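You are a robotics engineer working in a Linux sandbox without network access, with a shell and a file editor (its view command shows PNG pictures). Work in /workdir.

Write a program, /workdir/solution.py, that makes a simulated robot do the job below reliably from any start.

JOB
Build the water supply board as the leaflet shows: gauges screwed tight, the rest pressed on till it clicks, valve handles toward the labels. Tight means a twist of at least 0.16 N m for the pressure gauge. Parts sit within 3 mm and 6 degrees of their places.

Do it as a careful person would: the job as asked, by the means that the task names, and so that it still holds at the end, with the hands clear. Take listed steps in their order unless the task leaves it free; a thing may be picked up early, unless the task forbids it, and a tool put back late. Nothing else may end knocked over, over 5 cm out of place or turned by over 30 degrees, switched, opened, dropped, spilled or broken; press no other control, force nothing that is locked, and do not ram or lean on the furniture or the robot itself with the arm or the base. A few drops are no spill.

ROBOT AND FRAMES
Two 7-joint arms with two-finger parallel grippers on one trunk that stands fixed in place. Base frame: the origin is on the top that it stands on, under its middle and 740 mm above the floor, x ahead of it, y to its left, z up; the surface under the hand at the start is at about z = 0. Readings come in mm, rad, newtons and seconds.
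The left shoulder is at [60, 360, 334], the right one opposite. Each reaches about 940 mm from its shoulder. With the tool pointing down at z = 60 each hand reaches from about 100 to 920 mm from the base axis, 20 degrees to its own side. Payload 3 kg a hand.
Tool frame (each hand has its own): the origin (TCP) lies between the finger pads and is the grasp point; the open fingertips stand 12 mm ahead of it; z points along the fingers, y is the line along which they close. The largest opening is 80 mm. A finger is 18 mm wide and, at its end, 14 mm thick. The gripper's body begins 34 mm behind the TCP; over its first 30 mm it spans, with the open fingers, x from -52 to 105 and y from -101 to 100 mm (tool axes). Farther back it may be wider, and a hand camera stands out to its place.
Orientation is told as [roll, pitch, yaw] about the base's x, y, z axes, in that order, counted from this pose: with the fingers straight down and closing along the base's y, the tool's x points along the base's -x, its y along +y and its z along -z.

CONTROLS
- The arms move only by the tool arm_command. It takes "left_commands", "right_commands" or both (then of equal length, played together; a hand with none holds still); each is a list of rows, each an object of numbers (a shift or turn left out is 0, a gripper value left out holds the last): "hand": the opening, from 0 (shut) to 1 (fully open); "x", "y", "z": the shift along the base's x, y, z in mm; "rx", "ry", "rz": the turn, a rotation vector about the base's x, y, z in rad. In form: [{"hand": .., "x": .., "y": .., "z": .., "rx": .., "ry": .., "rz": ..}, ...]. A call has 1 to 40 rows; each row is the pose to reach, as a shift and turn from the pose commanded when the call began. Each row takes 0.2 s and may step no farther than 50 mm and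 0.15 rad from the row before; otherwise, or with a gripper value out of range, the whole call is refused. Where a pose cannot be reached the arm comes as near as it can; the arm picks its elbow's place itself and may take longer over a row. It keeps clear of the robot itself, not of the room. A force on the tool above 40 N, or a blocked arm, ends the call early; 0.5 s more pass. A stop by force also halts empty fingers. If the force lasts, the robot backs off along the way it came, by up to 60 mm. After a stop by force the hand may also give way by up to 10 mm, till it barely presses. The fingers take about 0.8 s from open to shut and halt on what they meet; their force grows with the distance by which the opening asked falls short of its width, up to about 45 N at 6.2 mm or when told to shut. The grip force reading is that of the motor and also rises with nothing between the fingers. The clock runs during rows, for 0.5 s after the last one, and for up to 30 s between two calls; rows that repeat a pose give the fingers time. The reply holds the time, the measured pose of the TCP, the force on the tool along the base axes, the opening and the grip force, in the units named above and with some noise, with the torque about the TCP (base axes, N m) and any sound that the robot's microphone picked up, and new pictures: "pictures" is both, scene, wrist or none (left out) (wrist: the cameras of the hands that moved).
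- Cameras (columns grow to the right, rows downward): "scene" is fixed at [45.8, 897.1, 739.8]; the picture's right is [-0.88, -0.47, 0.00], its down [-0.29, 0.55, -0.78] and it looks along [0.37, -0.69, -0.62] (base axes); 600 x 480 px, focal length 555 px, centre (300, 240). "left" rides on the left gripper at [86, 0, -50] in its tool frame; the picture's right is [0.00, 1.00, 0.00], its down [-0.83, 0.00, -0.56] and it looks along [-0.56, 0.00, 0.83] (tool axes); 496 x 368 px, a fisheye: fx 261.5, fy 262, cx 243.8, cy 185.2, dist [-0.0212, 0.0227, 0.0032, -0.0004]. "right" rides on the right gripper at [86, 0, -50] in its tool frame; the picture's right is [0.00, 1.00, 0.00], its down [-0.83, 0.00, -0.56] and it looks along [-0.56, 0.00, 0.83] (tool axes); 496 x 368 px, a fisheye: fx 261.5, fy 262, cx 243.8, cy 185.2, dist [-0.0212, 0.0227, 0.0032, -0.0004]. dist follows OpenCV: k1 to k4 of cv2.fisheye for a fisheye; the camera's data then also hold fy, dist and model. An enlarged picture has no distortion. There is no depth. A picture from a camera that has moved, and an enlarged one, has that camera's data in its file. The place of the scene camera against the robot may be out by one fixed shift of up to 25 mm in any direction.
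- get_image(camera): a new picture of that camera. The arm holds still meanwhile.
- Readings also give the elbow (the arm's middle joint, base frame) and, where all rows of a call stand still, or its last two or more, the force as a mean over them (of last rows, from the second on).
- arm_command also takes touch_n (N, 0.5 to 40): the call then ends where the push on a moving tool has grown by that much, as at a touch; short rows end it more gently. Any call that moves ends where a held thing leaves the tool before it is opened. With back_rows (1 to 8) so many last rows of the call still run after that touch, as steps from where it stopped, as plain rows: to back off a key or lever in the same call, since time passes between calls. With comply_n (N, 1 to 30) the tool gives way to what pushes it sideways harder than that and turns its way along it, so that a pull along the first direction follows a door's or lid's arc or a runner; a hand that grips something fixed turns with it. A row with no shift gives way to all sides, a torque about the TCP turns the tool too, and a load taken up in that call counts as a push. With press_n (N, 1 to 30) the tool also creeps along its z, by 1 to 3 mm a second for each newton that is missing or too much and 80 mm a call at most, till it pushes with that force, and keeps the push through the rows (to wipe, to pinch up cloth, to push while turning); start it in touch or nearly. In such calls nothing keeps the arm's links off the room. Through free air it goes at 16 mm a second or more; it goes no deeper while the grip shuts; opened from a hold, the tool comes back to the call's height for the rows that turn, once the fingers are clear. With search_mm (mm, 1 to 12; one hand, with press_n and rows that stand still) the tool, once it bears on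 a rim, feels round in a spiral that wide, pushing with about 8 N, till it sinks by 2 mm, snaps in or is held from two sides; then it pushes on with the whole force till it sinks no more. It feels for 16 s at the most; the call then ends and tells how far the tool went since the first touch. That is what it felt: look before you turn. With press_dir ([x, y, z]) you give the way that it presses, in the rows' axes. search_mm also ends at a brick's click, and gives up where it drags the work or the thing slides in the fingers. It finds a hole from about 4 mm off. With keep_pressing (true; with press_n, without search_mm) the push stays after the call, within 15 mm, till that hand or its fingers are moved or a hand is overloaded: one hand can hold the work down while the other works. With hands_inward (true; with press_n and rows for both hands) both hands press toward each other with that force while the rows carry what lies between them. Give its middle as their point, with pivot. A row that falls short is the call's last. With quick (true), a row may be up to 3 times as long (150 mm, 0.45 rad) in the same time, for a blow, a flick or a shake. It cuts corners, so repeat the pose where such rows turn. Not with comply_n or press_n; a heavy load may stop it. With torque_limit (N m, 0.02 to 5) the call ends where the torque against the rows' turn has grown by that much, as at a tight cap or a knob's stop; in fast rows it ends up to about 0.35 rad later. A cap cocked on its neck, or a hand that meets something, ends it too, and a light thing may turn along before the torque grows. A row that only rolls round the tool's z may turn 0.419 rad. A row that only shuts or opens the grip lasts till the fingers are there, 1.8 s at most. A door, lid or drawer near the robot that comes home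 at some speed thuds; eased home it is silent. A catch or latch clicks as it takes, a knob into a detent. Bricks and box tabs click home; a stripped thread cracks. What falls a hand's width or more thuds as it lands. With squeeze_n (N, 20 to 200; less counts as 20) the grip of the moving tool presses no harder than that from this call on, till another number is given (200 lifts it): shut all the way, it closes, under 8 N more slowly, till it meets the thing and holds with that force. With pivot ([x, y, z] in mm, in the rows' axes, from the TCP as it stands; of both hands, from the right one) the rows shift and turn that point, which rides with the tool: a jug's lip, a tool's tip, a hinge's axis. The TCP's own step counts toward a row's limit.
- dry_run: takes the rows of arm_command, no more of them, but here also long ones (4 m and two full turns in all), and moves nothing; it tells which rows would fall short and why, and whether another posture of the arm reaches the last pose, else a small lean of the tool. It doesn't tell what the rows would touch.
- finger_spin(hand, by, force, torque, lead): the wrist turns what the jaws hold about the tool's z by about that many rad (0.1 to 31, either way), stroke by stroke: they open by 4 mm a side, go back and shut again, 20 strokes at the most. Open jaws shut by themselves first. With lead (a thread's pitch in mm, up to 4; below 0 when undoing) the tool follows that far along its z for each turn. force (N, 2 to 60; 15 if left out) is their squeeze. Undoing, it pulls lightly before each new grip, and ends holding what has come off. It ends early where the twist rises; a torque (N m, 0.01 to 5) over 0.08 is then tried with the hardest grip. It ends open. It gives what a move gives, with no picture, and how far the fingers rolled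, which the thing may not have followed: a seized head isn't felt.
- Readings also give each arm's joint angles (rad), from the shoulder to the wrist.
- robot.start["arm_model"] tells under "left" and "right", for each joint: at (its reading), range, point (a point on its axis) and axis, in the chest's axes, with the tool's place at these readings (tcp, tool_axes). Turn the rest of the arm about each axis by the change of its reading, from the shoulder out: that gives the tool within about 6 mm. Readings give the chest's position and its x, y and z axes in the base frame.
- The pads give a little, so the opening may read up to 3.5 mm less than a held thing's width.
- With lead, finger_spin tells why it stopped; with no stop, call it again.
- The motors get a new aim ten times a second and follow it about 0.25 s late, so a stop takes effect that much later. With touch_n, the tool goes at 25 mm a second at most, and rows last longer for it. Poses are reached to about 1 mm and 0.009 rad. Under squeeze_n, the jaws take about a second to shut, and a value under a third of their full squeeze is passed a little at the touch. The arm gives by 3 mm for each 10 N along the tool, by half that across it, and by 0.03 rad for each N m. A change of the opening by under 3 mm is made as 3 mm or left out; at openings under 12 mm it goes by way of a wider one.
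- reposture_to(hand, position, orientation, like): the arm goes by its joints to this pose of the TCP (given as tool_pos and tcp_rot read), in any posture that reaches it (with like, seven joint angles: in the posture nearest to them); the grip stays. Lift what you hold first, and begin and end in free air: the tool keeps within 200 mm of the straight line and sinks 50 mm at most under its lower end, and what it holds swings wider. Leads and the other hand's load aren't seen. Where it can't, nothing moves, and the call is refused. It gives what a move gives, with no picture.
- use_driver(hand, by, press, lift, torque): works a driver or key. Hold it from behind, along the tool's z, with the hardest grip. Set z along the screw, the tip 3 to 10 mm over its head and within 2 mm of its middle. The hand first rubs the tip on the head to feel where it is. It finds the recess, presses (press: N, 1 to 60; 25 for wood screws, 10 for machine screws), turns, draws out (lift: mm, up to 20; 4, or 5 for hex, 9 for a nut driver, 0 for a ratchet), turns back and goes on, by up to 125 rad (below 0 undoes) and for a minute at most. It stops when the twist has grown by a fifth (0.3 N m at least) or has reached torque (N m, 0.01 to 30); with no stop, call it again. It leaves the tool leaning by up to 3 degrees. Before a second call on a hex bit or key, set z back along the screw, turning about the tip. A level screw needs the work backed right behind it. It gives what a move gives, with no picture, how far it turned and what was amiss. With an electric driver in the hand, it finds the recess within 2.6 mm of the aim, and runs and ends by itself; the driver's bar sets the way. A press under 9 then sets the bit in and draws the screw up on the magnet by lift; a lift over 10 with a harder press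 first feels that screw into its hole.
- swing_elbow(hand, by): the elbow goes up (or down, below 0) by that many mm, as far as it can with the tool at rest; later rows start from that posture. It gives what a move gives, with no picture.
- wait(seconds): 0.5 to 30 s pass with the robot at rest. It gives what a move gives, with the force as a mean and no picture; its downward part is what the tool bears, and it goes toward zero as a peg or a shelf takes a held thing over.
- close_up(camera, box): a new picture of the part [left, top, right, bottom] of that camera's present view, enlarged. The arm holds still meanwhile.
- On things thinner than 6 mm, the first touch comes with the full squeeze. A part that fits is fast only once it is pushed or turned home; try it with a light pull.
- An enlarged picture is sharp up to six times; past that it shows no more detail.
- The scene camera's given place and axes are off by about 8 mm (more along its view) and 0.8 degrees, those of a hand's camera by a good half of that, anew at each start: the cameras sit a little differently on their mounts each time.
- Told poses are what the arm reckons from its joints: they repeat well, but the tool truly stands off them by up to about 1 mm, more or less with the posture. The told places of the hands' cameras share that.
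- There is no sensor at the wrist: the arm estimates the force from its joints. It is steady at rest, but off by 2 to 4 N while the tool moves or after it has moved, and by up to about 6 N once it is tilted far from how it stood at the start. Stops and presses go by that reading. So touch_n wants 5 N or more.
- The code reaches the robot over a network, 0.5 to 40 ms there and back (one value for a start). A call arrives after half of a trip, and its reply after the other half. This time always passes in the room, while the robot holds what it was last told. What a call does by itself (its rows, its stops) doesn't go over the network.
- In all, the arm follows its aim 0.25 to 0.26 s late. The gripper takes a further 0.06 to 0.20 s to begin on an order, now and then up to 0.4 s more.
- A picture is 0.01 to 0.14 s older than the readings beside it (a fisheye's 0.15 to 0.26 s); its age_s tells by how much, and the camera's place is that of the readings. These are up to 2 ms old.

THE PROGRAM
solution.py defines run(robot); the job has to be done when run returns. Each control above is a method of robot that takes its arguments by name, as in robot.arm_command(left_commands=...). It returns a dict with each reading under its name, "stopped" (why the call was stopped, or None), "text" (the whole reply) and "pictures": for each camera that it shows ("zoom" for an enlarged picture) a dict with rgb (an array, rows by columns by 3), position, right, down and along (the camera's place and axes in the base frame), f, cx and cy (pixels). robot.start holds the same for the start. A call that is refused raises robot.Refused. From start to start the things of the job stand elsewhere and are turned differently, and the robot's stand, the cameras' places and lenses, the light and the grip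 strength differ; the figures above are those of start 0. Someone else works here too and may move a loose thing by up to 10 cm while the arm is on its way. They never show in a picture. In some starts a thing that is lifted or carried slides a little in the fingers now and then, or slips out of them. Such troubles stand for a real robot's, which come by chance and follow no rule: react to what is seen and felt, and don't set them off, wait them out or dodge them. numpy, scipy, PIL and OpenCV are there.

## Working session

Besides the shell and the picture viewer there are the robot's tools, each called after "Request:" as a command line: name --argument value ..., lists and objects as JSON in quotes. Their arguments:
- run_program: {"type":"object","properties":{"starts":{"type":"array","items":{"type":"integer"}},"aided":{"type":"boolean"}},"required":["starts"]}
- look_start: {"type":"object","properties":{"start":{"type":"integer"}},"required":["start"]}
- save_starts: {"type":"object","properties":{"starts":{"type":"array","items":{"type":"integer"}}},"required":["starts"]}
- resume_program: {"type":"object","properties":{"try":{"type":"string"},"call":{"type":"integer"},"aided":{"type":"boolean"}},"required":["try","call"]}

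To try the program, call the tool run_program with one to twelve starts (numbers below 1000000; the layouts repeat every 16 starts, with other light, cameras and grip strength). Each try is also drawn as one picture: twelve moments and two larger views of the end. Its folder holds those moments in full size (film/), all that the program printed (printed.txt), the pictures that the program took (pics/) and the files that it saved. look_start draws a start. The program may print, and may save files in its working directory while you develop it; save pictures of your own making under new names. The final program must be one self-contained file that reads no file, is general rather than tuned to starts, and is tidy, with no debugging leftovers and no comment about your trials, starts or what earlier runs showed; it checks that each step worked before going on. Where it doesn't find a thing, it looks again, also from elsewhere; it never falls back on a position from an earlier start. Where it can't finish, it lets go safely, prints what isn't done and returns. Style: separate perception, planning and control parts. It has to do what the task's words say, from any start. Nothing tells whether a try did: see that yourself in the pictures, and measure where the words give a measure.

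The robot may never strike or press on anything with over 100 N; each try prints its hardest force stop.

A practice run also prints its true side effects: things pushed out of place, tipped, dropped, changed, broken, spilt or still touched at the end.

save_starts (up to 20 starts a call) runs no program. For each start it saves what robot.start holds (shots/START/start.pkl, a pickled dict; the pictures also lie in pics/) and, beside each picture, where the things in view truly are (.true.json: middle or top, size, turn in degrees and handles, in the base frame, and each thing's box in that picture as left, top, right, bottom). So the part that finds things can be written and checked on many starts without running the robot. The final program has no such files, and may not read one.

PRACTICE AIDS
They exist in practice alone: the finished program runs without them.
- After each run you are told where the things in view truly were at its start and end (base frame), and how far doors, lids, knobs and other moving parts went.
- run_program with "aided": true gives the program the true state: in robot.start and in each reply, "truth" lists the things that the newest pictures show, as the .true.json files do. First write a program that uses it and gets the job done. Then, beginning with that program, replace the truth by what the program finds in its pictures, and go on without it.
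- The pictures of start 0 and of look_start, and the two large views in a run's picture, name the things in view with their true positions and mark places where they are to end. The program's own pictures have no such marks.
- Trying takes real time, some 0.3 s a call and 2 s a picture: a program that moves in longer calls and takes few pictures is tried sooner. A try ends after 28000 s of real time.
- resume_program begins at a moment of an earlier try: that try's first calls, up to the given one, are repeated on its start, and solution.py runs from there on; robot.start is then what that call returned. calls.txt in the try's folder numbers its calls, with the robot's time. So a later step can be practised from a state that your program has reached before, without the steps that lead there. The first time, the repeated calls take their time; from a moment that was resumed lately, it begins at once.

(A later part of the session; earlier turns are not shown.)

```bash
cd /workdir; wc -l src/*.py dev/*.py; cat src/00_head.py src/10_geometry.py src/20_models.py
```

```text
    14 src/00_head.py
   167 src/10_geometry.py
   207 src/20_models.py
    80 src/25_kinematics.py
   251 src/30_vision.py
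   263 src/35_perception.py
   371 src/40_planning.py
   180 src/50_control.py
   118 src/60_job.py
    47 dev/cal_off.py
     3 dev/data.py
    25 dev/hooks.py
    24 dev/k1.py
    26 dev/lib.py
     7 dev/r1.py
    15 dev/sheet.py
     8 dev/t_b1.py
    37 dev/t_b2.py
    17 dev/t_b3.py
     2 dev/t_b4.py
    17 dev/t_b5.py
    19 dev/t_b6.py
     8 dev/t_b7.py
    10 dev/t_cal.py
     8 dev/t_k.py
    22 dev/t_p1.py
    29 dev/t_p2.py
    17 dev/t_p3.py
    26 dev/x1.py
    11 dev/x10.py
    28 dev/x11.py
    22 dev/x12.py
    15 dev/x13.py
    32 dev/x2.py
    32 dev/x3.py
    12 dev/x4.py
    28 dev/x5.py
    22 dev/x6.py
    22 dev/x7.py
    18 dev/x8.py
     8 dev/x9.py
    42 dev/x_base.py
    53 dev/x_kin.py
    59 dev/x_view.py
   154 dev/xk.py
  2576 total
"""Builds the water supply board: headers into their clips, then end stops and gauges, then valves.

Lengths are in mm, angles in rad and poses are 4 x 4 matrices in the base frame.
The file runs from the general to the particular: geometry, models, perception, planning, control, job.
"""
import copy
import itertools
from dataclasses import dataclass, field, replace
from functools import lru_cache

import cv2
import numpy as np
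from scipy.sparse.csgraph import dijkstra
from scipy.spatial.transform import Rotation


# ======================================================================================================
# Geometry
# ======================================================================================================

EX, EY, UP = np.eye(3)
DEG = np.pi / 180


def unit(v):
    v = np.asarray(v, float)
    return v / (np.linalg.norm(v, axis=-1, keepdims=True) + 1e-12)


def pose(position=(0, 0, 0), axes=None):
    T = np.eye(4)
    T[:3, 3] = position
    if axes is not None:
        T[:3, :3] = axes
    return T


def shift(x=0.0, y=0.0, z=0.0):
    return pose((x, y, z))


def turn(axis, angle):
    return pose(axes=Rotation.from_rotvec(np.asarray(axis, float) * angle).as_matrix())


def nudge(six):
    """The pose of a shift and a rotation vector."""
    return pose(six[:3], Rotation.from_rotvec(six[3:6]).as_matrix())


def axes_from(z, x):
    """Axes with this z, and with x as near as can be to the given one."""
    z = unit(z)
    x = unit(x - z * np.dot(x, z))
    return np.stack([x, np.cross(z, x), z], 1)


def inverse(T):
    return pose(-T[:3, :3].T @ T[:3, 3], T[:3, :3].T)


def carry(T, points):
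    """Points moved by a pose, or by each pose of a stack."""
    points = np.asarray(points, float)
    if points.ndim == 1:
        return T[..., :3, :3] @ points + T[..., :3, 3]
    return points @ np.swapaxes(T[..., :3, :3], -1, -2) + T[..., None, :3, 3]


def heading(direction):
    return np.arctan2(direction[1], direction[0])


def angle_between(a, b):
    return np.arccos(np.clip(unit(a) @ unit(b), -1, 1))


def difference(A, B):
    """The shift and the rotation vector, in base axes, that lead from pose A to pose B."""
    return B[:3, 3] - A[:3, 3], Rotation.from_matrix(B[:3, :3] @ A[:3, :3].T).as_rotvec()


def ramp(value, low, high):
    return np.clip((value - low) / (high - low), 0, 1)


@dataclass
class Solid:
    """A convex piece: its corners give its outline, a box or a cylinder round it gives its bulk."""
    colour: str
    corners: np.ndarray
    frame: np.ndarray
    half: np.ndarray
    is_round: bool

    def moved(self, T):
        return Solid(self.colour, carry(T, self.corners), T @ self.frame, self.half, self.is_round)

    def skin(self, spacing):
        """Points spread over the surface of the bulk."""
        ticks = [np.linspace(-h, h, int(np.ceil(2 * h / spacing)) + 1) for h in self.half]
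        grid = np.stack(np.meshgrid(*ticks), -1).reshape(-1, 3)
        grid = grid[np.isclose(np.abs(grid), self.half).any(1)]
        if self.is_round:
            grid[:, :2] = unit(grid[:, :2]) * np.abs(grid[:, :2]).max(1, keepdims=True)
        return carry(self.frame, grid)


def block(colour, x, y, z):
    """A box given by its extent along each axis."""
    low, high = np.array([x, y, z], float).T
    return Solid(colour, np.array(list(itertools.product(x, y, z)), float), pose((low + high) / 2),
                 (high - low) / 2, False)


def lathe(colour, *profile, sides=24):
    """A solid of revolution about z, given by (z, radius) pairs."""
    angles = (np.arange(sides) + 0.5) * 2 * np.pi / sides
    corners = np.array([(r * np.cos(a), r * np.sin(a), z) for z, r in profile for a in angles])
    heights, radii = np.array(profile, float).T
    half = np.array([radii.max(), radii.max(), np.ptp(heights) / 2])
    return Solid(colour, corners, shift(z=heights.min() + half[2]), half, True)


class Body:
    """A union of solids."""

    def __init__(self, solids):
        self.solids = list(solids)
        self.frames = np.array([s.frame for s in self.solids]).reshape(-1, 4, 4)
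        self.halves = np.array([s.half for s in self.solids]).reshape(-1, 3)
        self.is_round = np.array([s.is_round for s in self.solids], bool)
        self.centres = self.frames[:, :3, 3]

    def __add__(self, other):
        return Body(self.solids + other.solids)

    def moved(self, T):
        return Body(s.moved(T) for s in self.solids)

    def near(self, point, reach):
        gaps = np.linalg.norm(self.centres - point, axis=1) - np.linalg.norm(self.halves, axis=1)
        return Body(itertools.compress(self.solids, gaps < reach))

    def corners(self):
        return np.concatenate([s.corners for s in self.solids])

    def skin(self, spacing):
        return np.concatenate([s.skin(spacing) for s in self.solids])

    def distance(self, points, reach=60.0):
        """The signed distance from each point to the bulk; exact up to reach."""
        flat = points.reshape(-1, 3).astype(np.float32)
        nearest = np.full(len(flat), reach, np.float32)
        extents = np.einsum('kij,kj->ki', np.abs(self.frames[:, :3, :3]), self.halves) + reach
        near = ((self.centres + extents > flat.min(0)) & (self.centres - extents < flat.max(0))).all(1)
        for k in np.flatnonzero(near):
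            axes = self.frames[k, :3, :3].T.astype(np.float32)
            x, y, z = np.abs(axes @ flat.T - (axes @ self.centres[k]).astype(np.float32)[:, None])
            hx, hy, hz = self.halves[k].astype(np.float32)
            gaps = (np.hypot(x, y) - hx, z - hz) if self.is_round[k] else (x - hx, y - hy, z - hz)
            outside = np.sqrt(sum(np.maximum(g, 0) ** 2 for g in gaps))
            np.minimum(nearest, outside + np.minimum(np.maximum.reduce(gaps), 0), out=nearest)
        return nearest.reshape(points.shape[:-1])

    def blocks(self, eye, points):
        """Whether the box round any solid lies between the eye and each point."""
        flat = points.reshape(-1, 3)
        rays = (flat - eye).astype(np.float32)
        hidden = np.zeros(len(flat), bool)
        for frame, half in zip(self.frames, self.halves):
            start = carry(inverse(frame), eye)
            if (np.abs(start) > half).any():
                steps = frame[:3, :3].T.astype(np.float32) @ rays.T + np.float32(1e-6)
                a, b = (((side * half - start).astype(np.float32)[:, None] / steps) for side in (-1, 1))
                entry, leave = np.minimum(a, b).max(0), np.maximum(a, b).min(0)
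                hidden |= (entry < leave) & (entry < 1) & (entry > 0)
        return hidden.reshape(points.shape[:-1])


NOTHING = Body([])


# ======================================================================================================
# Models: the parts, the workplace and the robot
# ======================================================================================================

# A fitting's frame has its origin in the mouth (a gauge's: the end of the thread) and z along its axis.
# A valve's handle stands out along x. A header's frame has its origin under its middle, z along the
# stubs and y toward the coloured end, like the board's.
STUB_Y = (48, -12, -72, -132)
PORT_Y = 118
STUB_TOP, PORT_TOP = 64, 46
ROW_X = {'red': 56, 'blue': -56}
VALVE_STUBS = {'red': (0, 2), 'blue': (0, 2, 3)}
BOARD_TOP, CLIP_FLOOR = 18, 30
ALONG_X, ALONG_Y = turn(EY, np.pi / 2), turn(EX, -np.pi / 2)


def bar(colour, start, end):
    """A length of a header's octagonal bar."""
    radius = 14 / np.cos(np.pi / 8)
    return lathe(colour, (start, radius), (end, radius), sides=8).moved(shift(z=14) @ ALONG_Y)


def header_body(colour):
    cuts = (-172, -102, -42, 18, 83, 148)
    solids = [bar('brass', a, b) for a, b in zip(cuts, cuts[1:])] + [bar(colour, 148, 172)]
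    solids += [block(colour, (-4, 4), (y - 10, y + 10), (28, 28.2)) for y in (83, 18, -42, -102)]
    solids.append(lathe('brass', (28, 11), (PORT_TOP, 11)).moved(shift(y=PORT_Y)))
    for y in STUB_Y:
        solids.append(lathe('brass', (28, 11.2), (34, 11.2), sides=6).moved(shift(y=y) @ turn(UP, np.pi / 6)))
        solids.append(lathe('copper', (34, 8), (62.5, 8), (STUB_TOP, 6.7)).moved(shift(y=y)))
    return Body(solids)


SOCKET = [lathe('hole', (-0.1, 8), (0, 8)), lathe('grey', (0, 11.1), (2.4, 11.1)),
          lathe('brass', (2.4, 11.4), (3, 12), (22, 12))]


def valve_body(colour):
    return Body(SOCKET + [lathe('brass', (22, 12), (30, 13.1), (36, 13.5), (42, 13), (47, 10.8)),
                          lathe('brass', (47, 10.6), (65, 10.6)),
                          lathe('brass', (65, 5.8), (78, 5.8)),
                          lathe('brass', (13, 4), (21, 4), sides=12).moved(shift(z=36) @ ALONG_X),
                          block(colour, (21, 29), (-18.5, 18.5), (31.5, 40.5))])


STOP_BODY = Body(SOCKET + [lathe('brass', (22, 12), (26.5, 11.8), (31, 8.3))])
GAUGE_BODY = Body([lathe('brass', (0, 6.4), (13, 6.4)),
                   lathe('brass', (13, 7.6), (21, 7.6)),
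                   lathe('black', (21, 23), (22, 24), (43, 24), (44, 23)),
                   lathe('white', (44, 21.5), (44.1, 21.5))])


def all_round(count, *orientations):
    return [turn(UP, yaw) @ R for R in orientations for yaw in np.arange(count) * 2 * np.pi / count]


@dataclass(eq=False)
class Kind:
    """A kind of part.

    colours says how much each colour counts in recognising it, area how much brass it shows at the least,
    and rests are the ways it comes to lie. The ways to hold it are (point, width): upright is that from above
    by which it is fitted, grips close across its axis and pinches along it.
    """
    name: str
    body: Body
    colours: dict
    area: float
    rests: list
    upright: tuple
    grips: list
    pinches: list
    is_round: bool = False

    def __post_init__(self):
        corners = self.body.corners()
        self.middle = (corners.min(0) + corners.max(0)) / 2
        self.radius = np.linalg.norm(corners - self.middle, axis=1).max()
        self.height = corners[:, 2].max()


def stretch(width, *heights):
    return [((0, 0, z), width) for z in heights]


STANDING, HEAD_DOWN = np.eye(4), turn(EY, np.pi)
HEADERS = {colour: Kind(f'{colour} header', header_body(colour), {'brass': 1, colour: 2}, 3000,
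                        all_round(72, STANDING), ((0, STUB_Y[1], 49), 16), [], [])
           for colour in ROW_X}
VALVES = {colour: Kind(f'{colour} valve', valve_body(colour), {'brass': 1, colour: 3}, 600,
                       all_round(24, *[turn(EY, 94 * DEG) @ turn(UP, side * 104 * DEG) for side in (1, -1)]),
                       ((0, 0, 58), 21.2), stretch(24, 14, 10, 6) + stretch(21.2, 56, 61) + stretch(11.6, 76),
                       [((26, y, 36), 9) for y in (-10, 10)])
          for colour in ROW_X}
STOP = Kind('end stop', STOP_BODY, {'brass': 1}, 250, all_round(12, ALONG_X) + [STANDING, HEAD_DOWN],
            ((0, 0, 24), 24), stretch(24, 7, 11, 15), stretch(31, 15.5), is_round=True)
GAUGE = Kind('gauge', GAUGE_BODY, {'black': 1, 'white': 1, 'brass': 2}, 0,
             all_round(12, ALONG_X, turn(EY, 40 * DEG)) + [STANDING, HEAD_DOWN],
             ((0, 0, 35), 48), stretch(48, 27, 23, 32), stretch(44, 22), is_round=True)
FITTINGS = (*VALVES.values(), GAUGE, STOP)


@dataclass(eq=False)
class Part:
    kind: Kind
    pose: np.ndarray

    @property
    def body(self):
        return self.kind.body.moved(self.pose)

    @property
    def centre(self):
        return carry(self.pose, self.kind.middle)


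@dataclass(eq=False)
class Place:
    """Where a part belongs: its row, and its pose and the top of what it goes on, in that row's header."""
    name: str
    kind: Kind
    row: str
    seat: np.ndarray
    rim: float


def stub_place(kind, row, k):
    return Place(f'{kind.name} on stub {k + 1} of the {row} header', kind, row,
                 shift(0, STUB_Y[k], 42.5) @ turn(UP, np.pi), STUB_TOP)


# The leaflet's steps, in its order.
STEPS = ([Place(f'{row} header', HEADERS[row], row, np.eye(4), 20) for row in ROW_X],
         [stub_place(STOP, row, k) for row in ROW_X for k in range(4) if k not in VALVE_STUBS[row]]
         + [Place(f'gauge on the {row} header', GAUGE, row, shift(0, PORT_Y, 37), PORT_TOP) for row in ROW_X],
         [stub_place(VALVES[row], row, k) for row in ROW_X for k in VALVE_STUBS[row]])


def label(colour, x, y, length):
    return block(colour, (x - 9, x + 9), (y - length / 2, y + length / 2), (BOARD_TOP + 0.4, BOARD_TOP + 0.5))


BOARD_LABELS = Body([label(colour if k in VALVE_STUBS[colour] else 'paper', x - 42, y, 46)
                     for colour, x in ROW_X.items() for k, y in enumerate(STUB_Y)]
                    + [label(colour, x - 36, 145, 60) for colour, x in ROW_X.items()])
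BOARD_BASE = Body([block('wood', (-115, 115), (-205, 205), (0, BOARD_TOP))]
                  + [block(colour, (x - 20.5, x + 20.5), (y - 8, y + 8), (BOARD_TOP, 50))
                     for colour, x in ROW_X.items() for y in (83, -102)]
                  + [block('grey', (x - 16, x + 16), (y - 4, y + 4), (BOARD_TOP, 48))
                     for x in ROW_X.values() for y in (176.4, -176.4)])
PEGBOARD_TOP = 9
PEGBOARD_PLATE = Body([block('wood', (-133, 133), (-100, 100), (0, PEGBOARD_TOP))])
PEGBOARD = PEGBOARD_PLATE + Body(
    lathe('wood', (PEGBOARD_TOP, radius), (21, radius), sides=12).moved(shift(x, y))
    for x, radius, ys in ((-99, 7, (-66, 0, 66)), (-33, 7, (0, 66)), (33, 7, (-66, 0, 66)), (99, 16, (-66, 66)))
    for y in ys)

# The bench in the board's frame: the leaflet on its plinth, with room for how it may stand on it.
BENCH_LOW, BENCH_HIGH = np.array([-390, -620]), np.array([460, 620])
BENCH_TOP = Body([block('', (-390, 460), (-620, 620), (-40, 0))])
LEAFLET = Body([block('grey', (208, 415), (-225, 225), (0, 62))]
               + [block('grey', (-10, 110), (-228, 228), (0, 300)).moved(shift(221, 0, 62) @ turn(EY, 27 * DEG))])
NEXT_BENCH = Body([block('grey', (520, 1200), (-1000, 1000), (0, 400))])


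def hand_body(opening):
    """The hand in the tool frame, the four solids of its fingers first."""
    solids = []
    for side in (1, -1):
        def across(a, b):
            return sorted((side * (opening / 2 + a), side * (opening / 2 + b)))
        solids += [block('grey', (-9, 9), across(0, 15), (-7, 12)), block('grey', (-11, 11), across(9, 26), (-34, -7))]
    return Body(solids + [block('grey', (-18, 18), (-101, 101), (-50, -34)),
                          block('grey', (-31, 31), (-102, 102), (-110, -50)),
                          block('grey', (-52, -24), (-19, 19), (-78, -38)),
                          block('grey', (66, 105), (-17, 17), (-84, -43)),
                          block('grey', (28, 90), (-17, 17), (-104, -72))])


# Each arm in Craig's convention, its joint ranges, and balls (x, y, z, radius) that cover each link.
HANDS = ('left', 'right')
SIDE = {'left': 1, 'right': -1}
OTHER = {'left': 'right', 'right': 'left'}
LINK_LENGTH = (0, 0, 0, 82.5, -82.5, 0, 88)
LINK_OFFSET = (334, 0, 316, 0, 384, 0, 0)
LINK_TWIST = np.array([0, -90, 90, 90, -90, 90, 90]) * DEG
JOINT_ZERO = np.array([0, 0, 0, 0, 0, np.pi, 0])
JOINT_LOW = np.array([-2.862, -1.727, -2.862, 0.105, -2.862, -0.575, -3.647])
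JOINT_HIGH = np.array([2.862, 1.727, 2.862, 3.036, 2.862, 3.124, 2.076])
FLANGE_TO_TOOL = shift(z=207.3) @ turn(UP, np.pi)
LINK_BALLS = {
    2: [(0, 0, 65, 65), (0, 0, -65, 65), (0, -90, 0, 65), (0, -160, 0, 62)],
    3: [(0, 0, -80, 62), (30, 0, -30, 62), (82, 50, 0, 62), (82, -50, 0, 62)],
    4: [(-50, 45, 0, 62), (-82, 95, 0, 62)],
    5: [(0, 0, -220, 62), (0, 0, -165, 70), (0, 70, -110, 45), (0, -70, -110, 45), (0, 80, -55, 45),
        (0, -80, -55, 45), (0, 70, 0, 60), (0, -70, 0, 60)],
    6: [(0, 0, 0, 60), (88, 35, 0, 58), (88, -15, 0, 58)],
    7: [(0, 0, 70, 52), (0, 55, 72, 38), (0, -55, 72, 38)],
    8: [(0, y, z, radius) for y in (-80, -40, 0, 40, 80) for z, radius in ((-82, 42), (-52, 30))]
       + [(-38, 0, -58, 28), (86, 0, -62, 30), (55, 0, -88, 28)]
       + [(0, y, -6, 24) for y in (-48, -16, 16, 48)]}
MAST = Body([block('grey', (-110, 48), (-32, 32), (0, 1000)), lathe('grey', (0, 50), (40, 50))])
ARM_FOOT = Body([lathe('grey', (0, 74), (70, 74)), lathe('grey', (70, 64), (280, 64)),
                 lathe('grey', (200, 80), (395, 80)), block('grey', (-160, 20), (-95, 95), (0, 25)),
                 block('grey', (-160, 0), (-75, 75), (25, 130))])
```

```bash
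cd /workdir; cat src/25_kinematics.py src/30_vision.py
```

```text
# ======================================================================================================
# Kinematics
# ======================================================================================================

def link(joint, angle):
    """The pose of a link in the one before it, for each angle."""
    angle = np.asarray(angle, float)
    c, s, zero = np.cos(angle), np.sin(angle), np.zeros(angle.shape)
    ct, st, offset = np.cos(LINK_TWIST[joint]), np.sin(LINK_TWIST[joint]), LINK_OFFSET[joint]
    entries = [c, -s, zero, zero + LINK_LENGTH[joint], s * ct, c * ct, zero - st, zero - st * offset,
               s * st, c * st, zero + ct, zero + ct * offset, zero, zero, zero, zero + 1]
    return np.stack(entries, -1).reshape(angle.shape + (4, 4))


def joint_signs(hand):
    return np.where(np.arange(7) % 2, (1, 1, 1, -1, 1, -1, 1), -SIDE[hand])


def arm_base(hand):
    return shift(60, 360 * SIDE[hand])


def link_poses(hand, joints):
    """The poses of the base, the seven links and the tool."""
    angles = joints * joint_signs(hand) + JOINT_ZERO
    poses = [arm_base(hand)]
    for joint in range(7):
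        poses.append(poses[-1] @ link(joint, angles[..., joint]))
    return poses + [poses[-1] @ FLANGE_TO_TOOL]


def tool_pose(hand, joints):
    return link_poses(hand, joints)[-1]


def postures(hand, T, count=48):
    """Joint angles that bring the tool to a pose, in closed form for a spread of last-joint angles."""
    last = np.linspace(JOINT_LOW[6], JOINT_HIGH[6], count + 2)[1:-1] * -SIDE[hand]
    wrist = inverse(arm_base(hand)) @ T @ inverse(FLANGE_TO_TOOL) @ np.linalg.inv(link(6, last))
    shoulder = np.einsum('nji,nj->ni', wrist[:, :3, :3], LINK_OFFSET[0] * UP - wrist[:, :3, 3])
    upper, lower, crank = LINK_OFFSET[2], LINK_OFFSET[4], LINK_LENGTH[3]
    a, b = np.hypot(upper, crank), np.hypot(lower, crank)
    found = []
    with np.errstate(invalid='ignore'):
        elbow = (np.arccos((a * a + b * b - (shoulder ** 2).sum(1)) / (2 * a * b))
                 + np.arctan2(upper, crank) + np.arctan2(lower, crank) - 2 * np.pi)
        seen = carry(np.linalg.inv(link(3, np.nan_to_num(elbow)) @ link(4, 0.0)), -upper * UP)
        rise = np.arcsin(seen[:, 2] / np.hypot(shoulder[:, 0], shoulder[:, 1]))
    for sixth in np.array([rise, np.pi - rise]) - heading(shoulder.T):
        fifth = heading(seen.T) - heading(np.einsum('nij,nj->in', link(5, sixth)[:, :3, :3], shoulder))
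        R = wrist[:, :3, :3] @ (link(3, elbow) @ link(4, fifth) @ link(5, sixth))[:, :3, :3].transpose(0, 2, 1)
        for k in (1, -1):
            found.append(np.stack([np.arctan2(k * R[:, 1, 2], k * R[:, 0, 2]), k * np.arccos(R[:, 2, 2].clip(-1, 1)),
                                   np.arctan2(k * R[:, 2, 1], -k * R[:, 2, 0]), elbow, fifth, sixth, last], 1))
    joints = ((np.concatenate(found) - JOINT_ZERO) * joint_signs(hand) - JOINT_LOW) % (2 * np.pi) + JOINT_LOW
    return joints[(joints <= JOINT_HIGH).all(1)]


BALL_RADII = np.array([ball[3] for balls in LINK_BALLS.values() for ball in balls], float)
BALL_LINKS = np.array([index for index, balls in LINK_BALLS.items() for _ in balls])


def ball_centres(hand, joints):
    poses = link_poses(hand, joints)
    return np.concatenate([carry(poses[index], np.array(balls)[:, :3]) for index, balls in LINK_BALLS.items()], -2)


def arm_body(hand, joints):
    """The links of an arm, without the hand."""
    balls = zip(ball_centres(hand, joints)[BALL_LINKS < 8], BALL_RADII)
    return Body(lathe('grey', (-r, 0.45 * r), (-0.4 * r, r), (0.4 * r, r), (r, 0.45 * r), sides=8).moved(pose(centre))
                for centre, r in balls)


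FINGERS_DOWN = turn(EY, np.pi)
CAMERA_MOUNT = pose((86, 0, -50), axes_from((-0.562, 0, 0.827), EY))
FEET = {hand: ARM_FOOT.moved(arm_base(hand)) for hand in HANDS}
TRUNK = MAST + FEET['left'] + FEET['right']


# ======================================================================================================
# Perception: pictures, colours and the fitting of models
# ======================================================================================================

@dataclass
class Calibration:
    """What is learnt about a camera: its true pose within the told one, and its colour cast."""
    offset: np.ndarray = field(default_factory=lambda: np.zeros(6))
    cast: np.ndarray = field(default_factory=lambda: np.zeros(3))


class View:
    """A picture together with the camera that took it, and the robot as it then stood in the way."""

    def __init__(self, picture, calibration, cover=NOTHING):
        self.rgb = np.ascontiguousarray(picture['rgb'])
        self.calibration, self.cover = calibration, cover
        u, _, vt = np.linalg.svd(np.array([picture['right'], picture['down'], picture['along']], float).T)
        self.told = pose(picture['position'], u @ vt)
        self.focal = np.array([picture['f'], picture.get('fy', picture['f'])], float)
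        self.middle = np.array([picture['cx'], picture['cy']], float) - 0.5
        self.lens = picture.get('dist') if picture.get('model') == 'fisheye' else None
        self.size = np.array(self.rgb.shape[1::-1])
        self.level = np.log(np.median(self.rgb[::4, ::4, 1]) + 6.0)
        self.update()

    def update(self):
        self.frame = self.told @ nudge(self.calibration.offset)
        self.eye = self.frame[:3, 3]

    def project(self, points):
        q = (points - self.eye) @ self.frame[:3, :3]
        if self.lens is None:
            return q[..., :2] / np.maximum(q[..., 2:], 1e-3) * self.focal + self.middle
        angle = np.minimum(np.arctan2(np.linalg.norm(q[..., :2], axis=-1), q[..., 2]), 1.6)
        radius = angle * np.polyval([*self.lens[::-1], 1], angle ** 2)
        return unit(q[..., :2]) * radius[..., None] * self.focal + self.middle

    def shows(self, points, border=2):
        uv = self.project(points)
        return ((uv >= border) & (uv <= self.size - 1 - border)).all(-1)

    def hides(self, points):
        return self.cover.blocks(self.eye, points)

    def grain(self, point):
        """The size of a pixel at that point."""
        return np.linalg.norm(point - self.eye) / self.focal[0]

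    def sample(self, points, blur=0.0):
        """The colours at a two-dimensional array of points, blurred by so many pixels."""
        uv = self.project(points).astype(np.float32)
        rgb = cv2.GaussianBlur(self.rgb, (0, 0), blur) if blur > 0.5 else self.rgb
        return cv2.remap(rgb, uv[..., 0], uv[..., 1], cv2.INTER_LINEAR, borderMode=cv2.BORDER_REPLICATE)

    def colours(self, points, blur=0.0):
        return classify(self.sample(points, blur), self.calibration.cast, self.level)


def classify(rgb, cast, level):
    """How much each pixel looks like each material, from 0 to 1."""
    logs = np.log(rgb + np.float32(6)) - cast.astype(np.float32)
    red, yellow = logs[..., 0] - logs[..., 1], logs[..., 1] - logs[..., 2]
    light = logs[..., 1] - np.float32(level)
    glare = ramp(rgb[..., 0].astype(np.float32), 235, 252)
    plain = ramp(np.hypot(red, yellow), 0.45, 0.2)
    return {'brass': ramp(yellow - red + 0.15 * glare, 0.18, 0.42) * ramp(yellow + 0.3 * glare, 0.3, 0.5),
            'copper': ramp(red, 0.3, 0.45) * ramp(yellow, 0.12, 0.3) * ramp(yellow - red, 0.35, 0.15),
            'red': ramp(red - 0.8 * yellow, 0.2, 0.5),
            'blue': ramp(-red - yellow, 0.25, 0.55),
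            'wood': ramp(red + yellow, 0.15, 0.35) * ramp(red + yellow, 0.95, 0.7),
            'black': ramp(light, 0.0, -0.9) * plain,
            'hole': ramp(light, -0.3, -1.0),
            'white': ramp(light, -0.1, 0.5) * plain,
            'paper': ramp(red + yellow, 0.42, 0.12)}


def outlines(body, eye, project):
    """The solids from far to near, boards first, each with the corners on its outline and their projections."""
    found = []
    depth = np.linalg.norm(body.centres - eye, axis=1) + [1e4 * (s.colour == 'wood') for s in body.solids]
    for k in np.argsort(-depth):
        solid = body.solids[k]
        flat = project(solid.corners)
        hull = cv2.convexHull(flat.astype(np.float32), returnPoints=False)[:, 0]
        found.append((solid, solid.corners[hull], flat[hull]))
    return found


def outline_points(body, others, view, spacing):
    """Points on the visible colour edges of a body: place, outward direction, colours inside and outside."""
    ahead = body.centres.mean(0) - view.eye
    axes = axes_from(ahead, view.frame[:3, 0])

    def project(points):
        q = (points - view.eye) @ axes
        return q[:, :2] / np.maximum(q[:, 2:], 1.0) * np.linalg.norm(ahead)

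    drawn = outlines(body + others, view.eye, project)
    own = {id(solid) for solid in body.solids}
    points, outward, owner = [], [], []
    for k, (solid, corners, flat) in enumerate(drawn):
        if id(solid) in own and solid.colour != 'grey':
            run = np.cumsum(np.linalg.norm(np.roll(flat, -1, 0) - flat, axis=1))
            marks = np.arange(spacing / 2, run[-1], spacing)
            side = np.searchsorted(run, marks)
            part = (run[side] - marks) / np.diff(run, prepend=0)[side]
            start, end = corners[side], corners[(side + 1) % len(corners)]
            points.append(end + (start - end) * part[:, None])
            outward.append(unit(np.cross(end - start, points[-1] - view.eye)))
            owner += [k] * len(marks)
    points, outward, owner = np.concatenate(points), np.concatenate(outward), np.array(owner)
    probes = project(np.concatenate([points - 0.2 * outward, points + 0.7 * outward]))
    front = np.full(len(probes), -1)
    for k, (_, _, flat) in enumerate(drawn):
        sides = np.roll(flat, -1, 0) - flat
        normals = np.stack([sides[:, 1], -sides[:, 0]], 1)
        front[(probes @ normals.T <= (normals * flat).sum(1)).all(1)] = k
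    inner, outer = front.reshape(2, -1)
    names = np.array([solid.colour for solid, _, _ in drawn] + [''])
    keep = (inner <= owner) & (outer < owner) & (names[outer] != names[owner]) & view.shows(points, 4)
    keep &= ~view.hides(points)
    return points[keep], outward[keep], names[owner[keep]], names[outer[keep]]


@dataclass
class Edges:
    """Outline points of a model, and where a picture shows the matching edges."""
    view: View
    points: np.ndarray
    pixels: np.ndarray
    normals: np.ndarray
    strength: np.ndarray
    noise: float

    def misfit(self, motion):
        """How far each point lies from its edge once the model has made this motion."""
        return ((self.view.project(carry(motion, self.points)) - self.pixels) * self.normals).sum(1)


def find_edges(body, others, view, span, spacing):
    """Looks for the edge of each outline point within span of it."""
    grain = view.grain(body.centres.mean(0))
    points, outward, inside, outside = outline_points(body, others, view, max(spacing, 1.5 * grain))
    if len(points) < 6:
        return None
    step, width = max(0.5 * grain, span / 12), 4
    count = int(np.ceil(span / step)) + 1
    offsets = np.arange(0.5 - count - width, count + width) * step
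    seen = view.colours(points[:, None] + outward[:, None] * offsets[:, None], max(0.6, 0.6 * step / grain))
    profile = np.zeros((len(points), len(offsets)), np.float32)
    for colour, likeness in seen.items():
        profile[inside == colour] += likeness[inside == colour]
        profile[outside == colour] -= likeness[outside == colour]
    profile[np.isin(outside, list(seen))] /= 2
    kernel = np.array([[0.15, 0.25, 0.3, 0.3, -0.3, -0.3, -0.25, -0.15]], np.float32)
    drop = cv2.filter2D(profile, -1, kernel)[:, width:width + 2 * count + 1]
    places = np.arange(-count, count + 1) * step
    best = np.argmax((drop * (1 - 0.3 * (places / places[-1]) ** 2))[:, 1:-1], 1) + 1
    before, peak, after = (drop[np.arange(len(best)), best + k] for k in (-1, 0, 1))
    between = np.clip(0.5 * (after - before) / np.maximum(2 * peak - before - after, 1e-3), -1, 1)
    edge = points + outward * (places[best] + between * step)[:, None]
    along = np.cross(outward, unit(points - view.eye))
    pixels = view.project(edge)
    tangent, across = view.project(edge + along) - pixels, view.project(edge + outward) - pixels
    normals = np.stack([tangent[:, 1], -tangent[:, 0]], 1)
    normals /= (normals * across).sum(1, keepdims=True)
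    return Edges(view, points, pixels, normals, np.clip(peak, 0, 1), np.hypot(0.3, 0.5 * grain))


def solve(misfit, weights, scale, start, spread, rounds=3):
    """Robust Gauss-Newton steps from start; spread says how far each unknown is expected from zero."""
    x, deltas = start.copy(), np.diag(np.minimum(spread, 1.0) * 1e-3)
    slope = np.stack([(misfit(x + d) - misfit(x)) / d.sum() for d in deltas], 1)
    for _ in range(rounds):
        residual = misfit(x)
        w = weights / (1 + (residual / scale) ** 2)
        x -= np.linalg.solve(slope.T * w @ slope + np.diag(spread ** -2.0),
                             slope.T @ (w * residual) + x / spread ** 2)
    return x


def edge_weights(edges, span):
    """The weight of each edge, and the misfit at which it counts half."""
    weights = np.concatenate([ramp(e.strength, 0.1, 0.6) / e.noise ** 2 / 6 for e in edges])
    scale = np.concatenate([np.full(len(e.points), max(e.noise, span / 4)) for e in edges])
    return weights, scale


def agreement(edges, motion):
    """The share of the outline that the picture confirms."""
    close = ramp(np.abs(edges.misfit(motion)), 3 * edges.noise + 0.3, edges.noise + 0.3)
    return float(np.mean(close * ramp(edges.strength, 0.1, 0.4)))


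def fit_pose(body, T, views, others, spread, spans=(6, 4, 2.5, 1.5), axes=None):
    """Fits a body to the edges in the views, starting at pose T.

    spread is the leeway along and about the given axes (else the base's), about the body's middle.
    Several views may each be a little off, as the arms are. Returns the pose and how well the views agree.
    """
    pivot = pose(carry(T, body.centres.mean(0)), axes)
    local = inverse(pivot) @ T
    spacing = max(1.5, np.ptp(body.corners(), axis=0).max() / 60)
    spread = np.r_[spread, np.full(2 * len(views), 0.3 if len(views) > 1 else 0.001)]

    def placed(x, k):
        return pose(views[k].frame[:3, :2] @ x[6 + 2 * k:8 + 2 * k]) @ pivot @ nudge(x) @ local

    x, score = np.zeros(len(spread)), 0.0
    for span in spans:
        found = {k: find_edges(body.moved(placed(x, k)), others, view, span, spacing) for k, view in enumerate(views)}
        edges = {k: e for k, e in found.items() if e}
        if not edges:
            break
        back = {k: inverse(placed(x, k)) for k in edges}
        x = solve(lambda y: np.concatenate([e.misfit(placed(y, k) @ back[k]) for k, e in edges.items()]),
                  *edge_weights(edges.values(), span), x, spread)
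        score = np.average([agreement(e, placed(x, k) @ back[k]) for k, e in edges.items()],
                           weights=[len(e.points) for e in edges.values()])
    return pivot @ nudge(x) @ local, score


class Plan:
    """A square of a level plane, as a grid on which pictures and models are compared."""

    def __init__(self, centre, half, step):
        self.centre, self.step, self.count = np.asarray(centre, float), step, int(np.ceil(half / step))
        ticks = np.arange(-self.count, self.count + 1) * step
        self.points = self.centre + np.stack([*np.meshgrid(ticks, ticks), np.zeros((len(ticks),) * 2)], -1)

    def cell(self, points, eye):
        """Where the rays from the eye through the points meet the grid, in cells from its middle."""
        rays = points - eye
        hits = eye[:2] + rays[..., :2] * (self.centre[2] - eye[2]) / np.minimum(rays[..., 2:], -1.0)
        return (hits - self.centre[:2]) / self.step

    def draw(self, body, eye, palette, count=None):
        """A picture of a body on the grid, with a channel for each colour of the palette."""
        count = self.count if count is None else count
        canvas = np.zeros((2 * count + 1, 2 * count + 1, len(palette)), np.uint8)
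        for solid, _, flat in outlines(body, eye, lambda points: self.cell(points, eye)):
            paint = [1 if solid.colour == colour or colour == 'any' else 0 for colour in palette]
            cv2.fillConvexPoly(canvas, np.round(np.clip(flat + count, -2000, 2000) * 16).astype(np.int32),
                               paint, shift=4)
        return canvas

    def colours(self, view):
        return view.colours(self.points, 0.4 * self.step / view.grain(self.centre))
```

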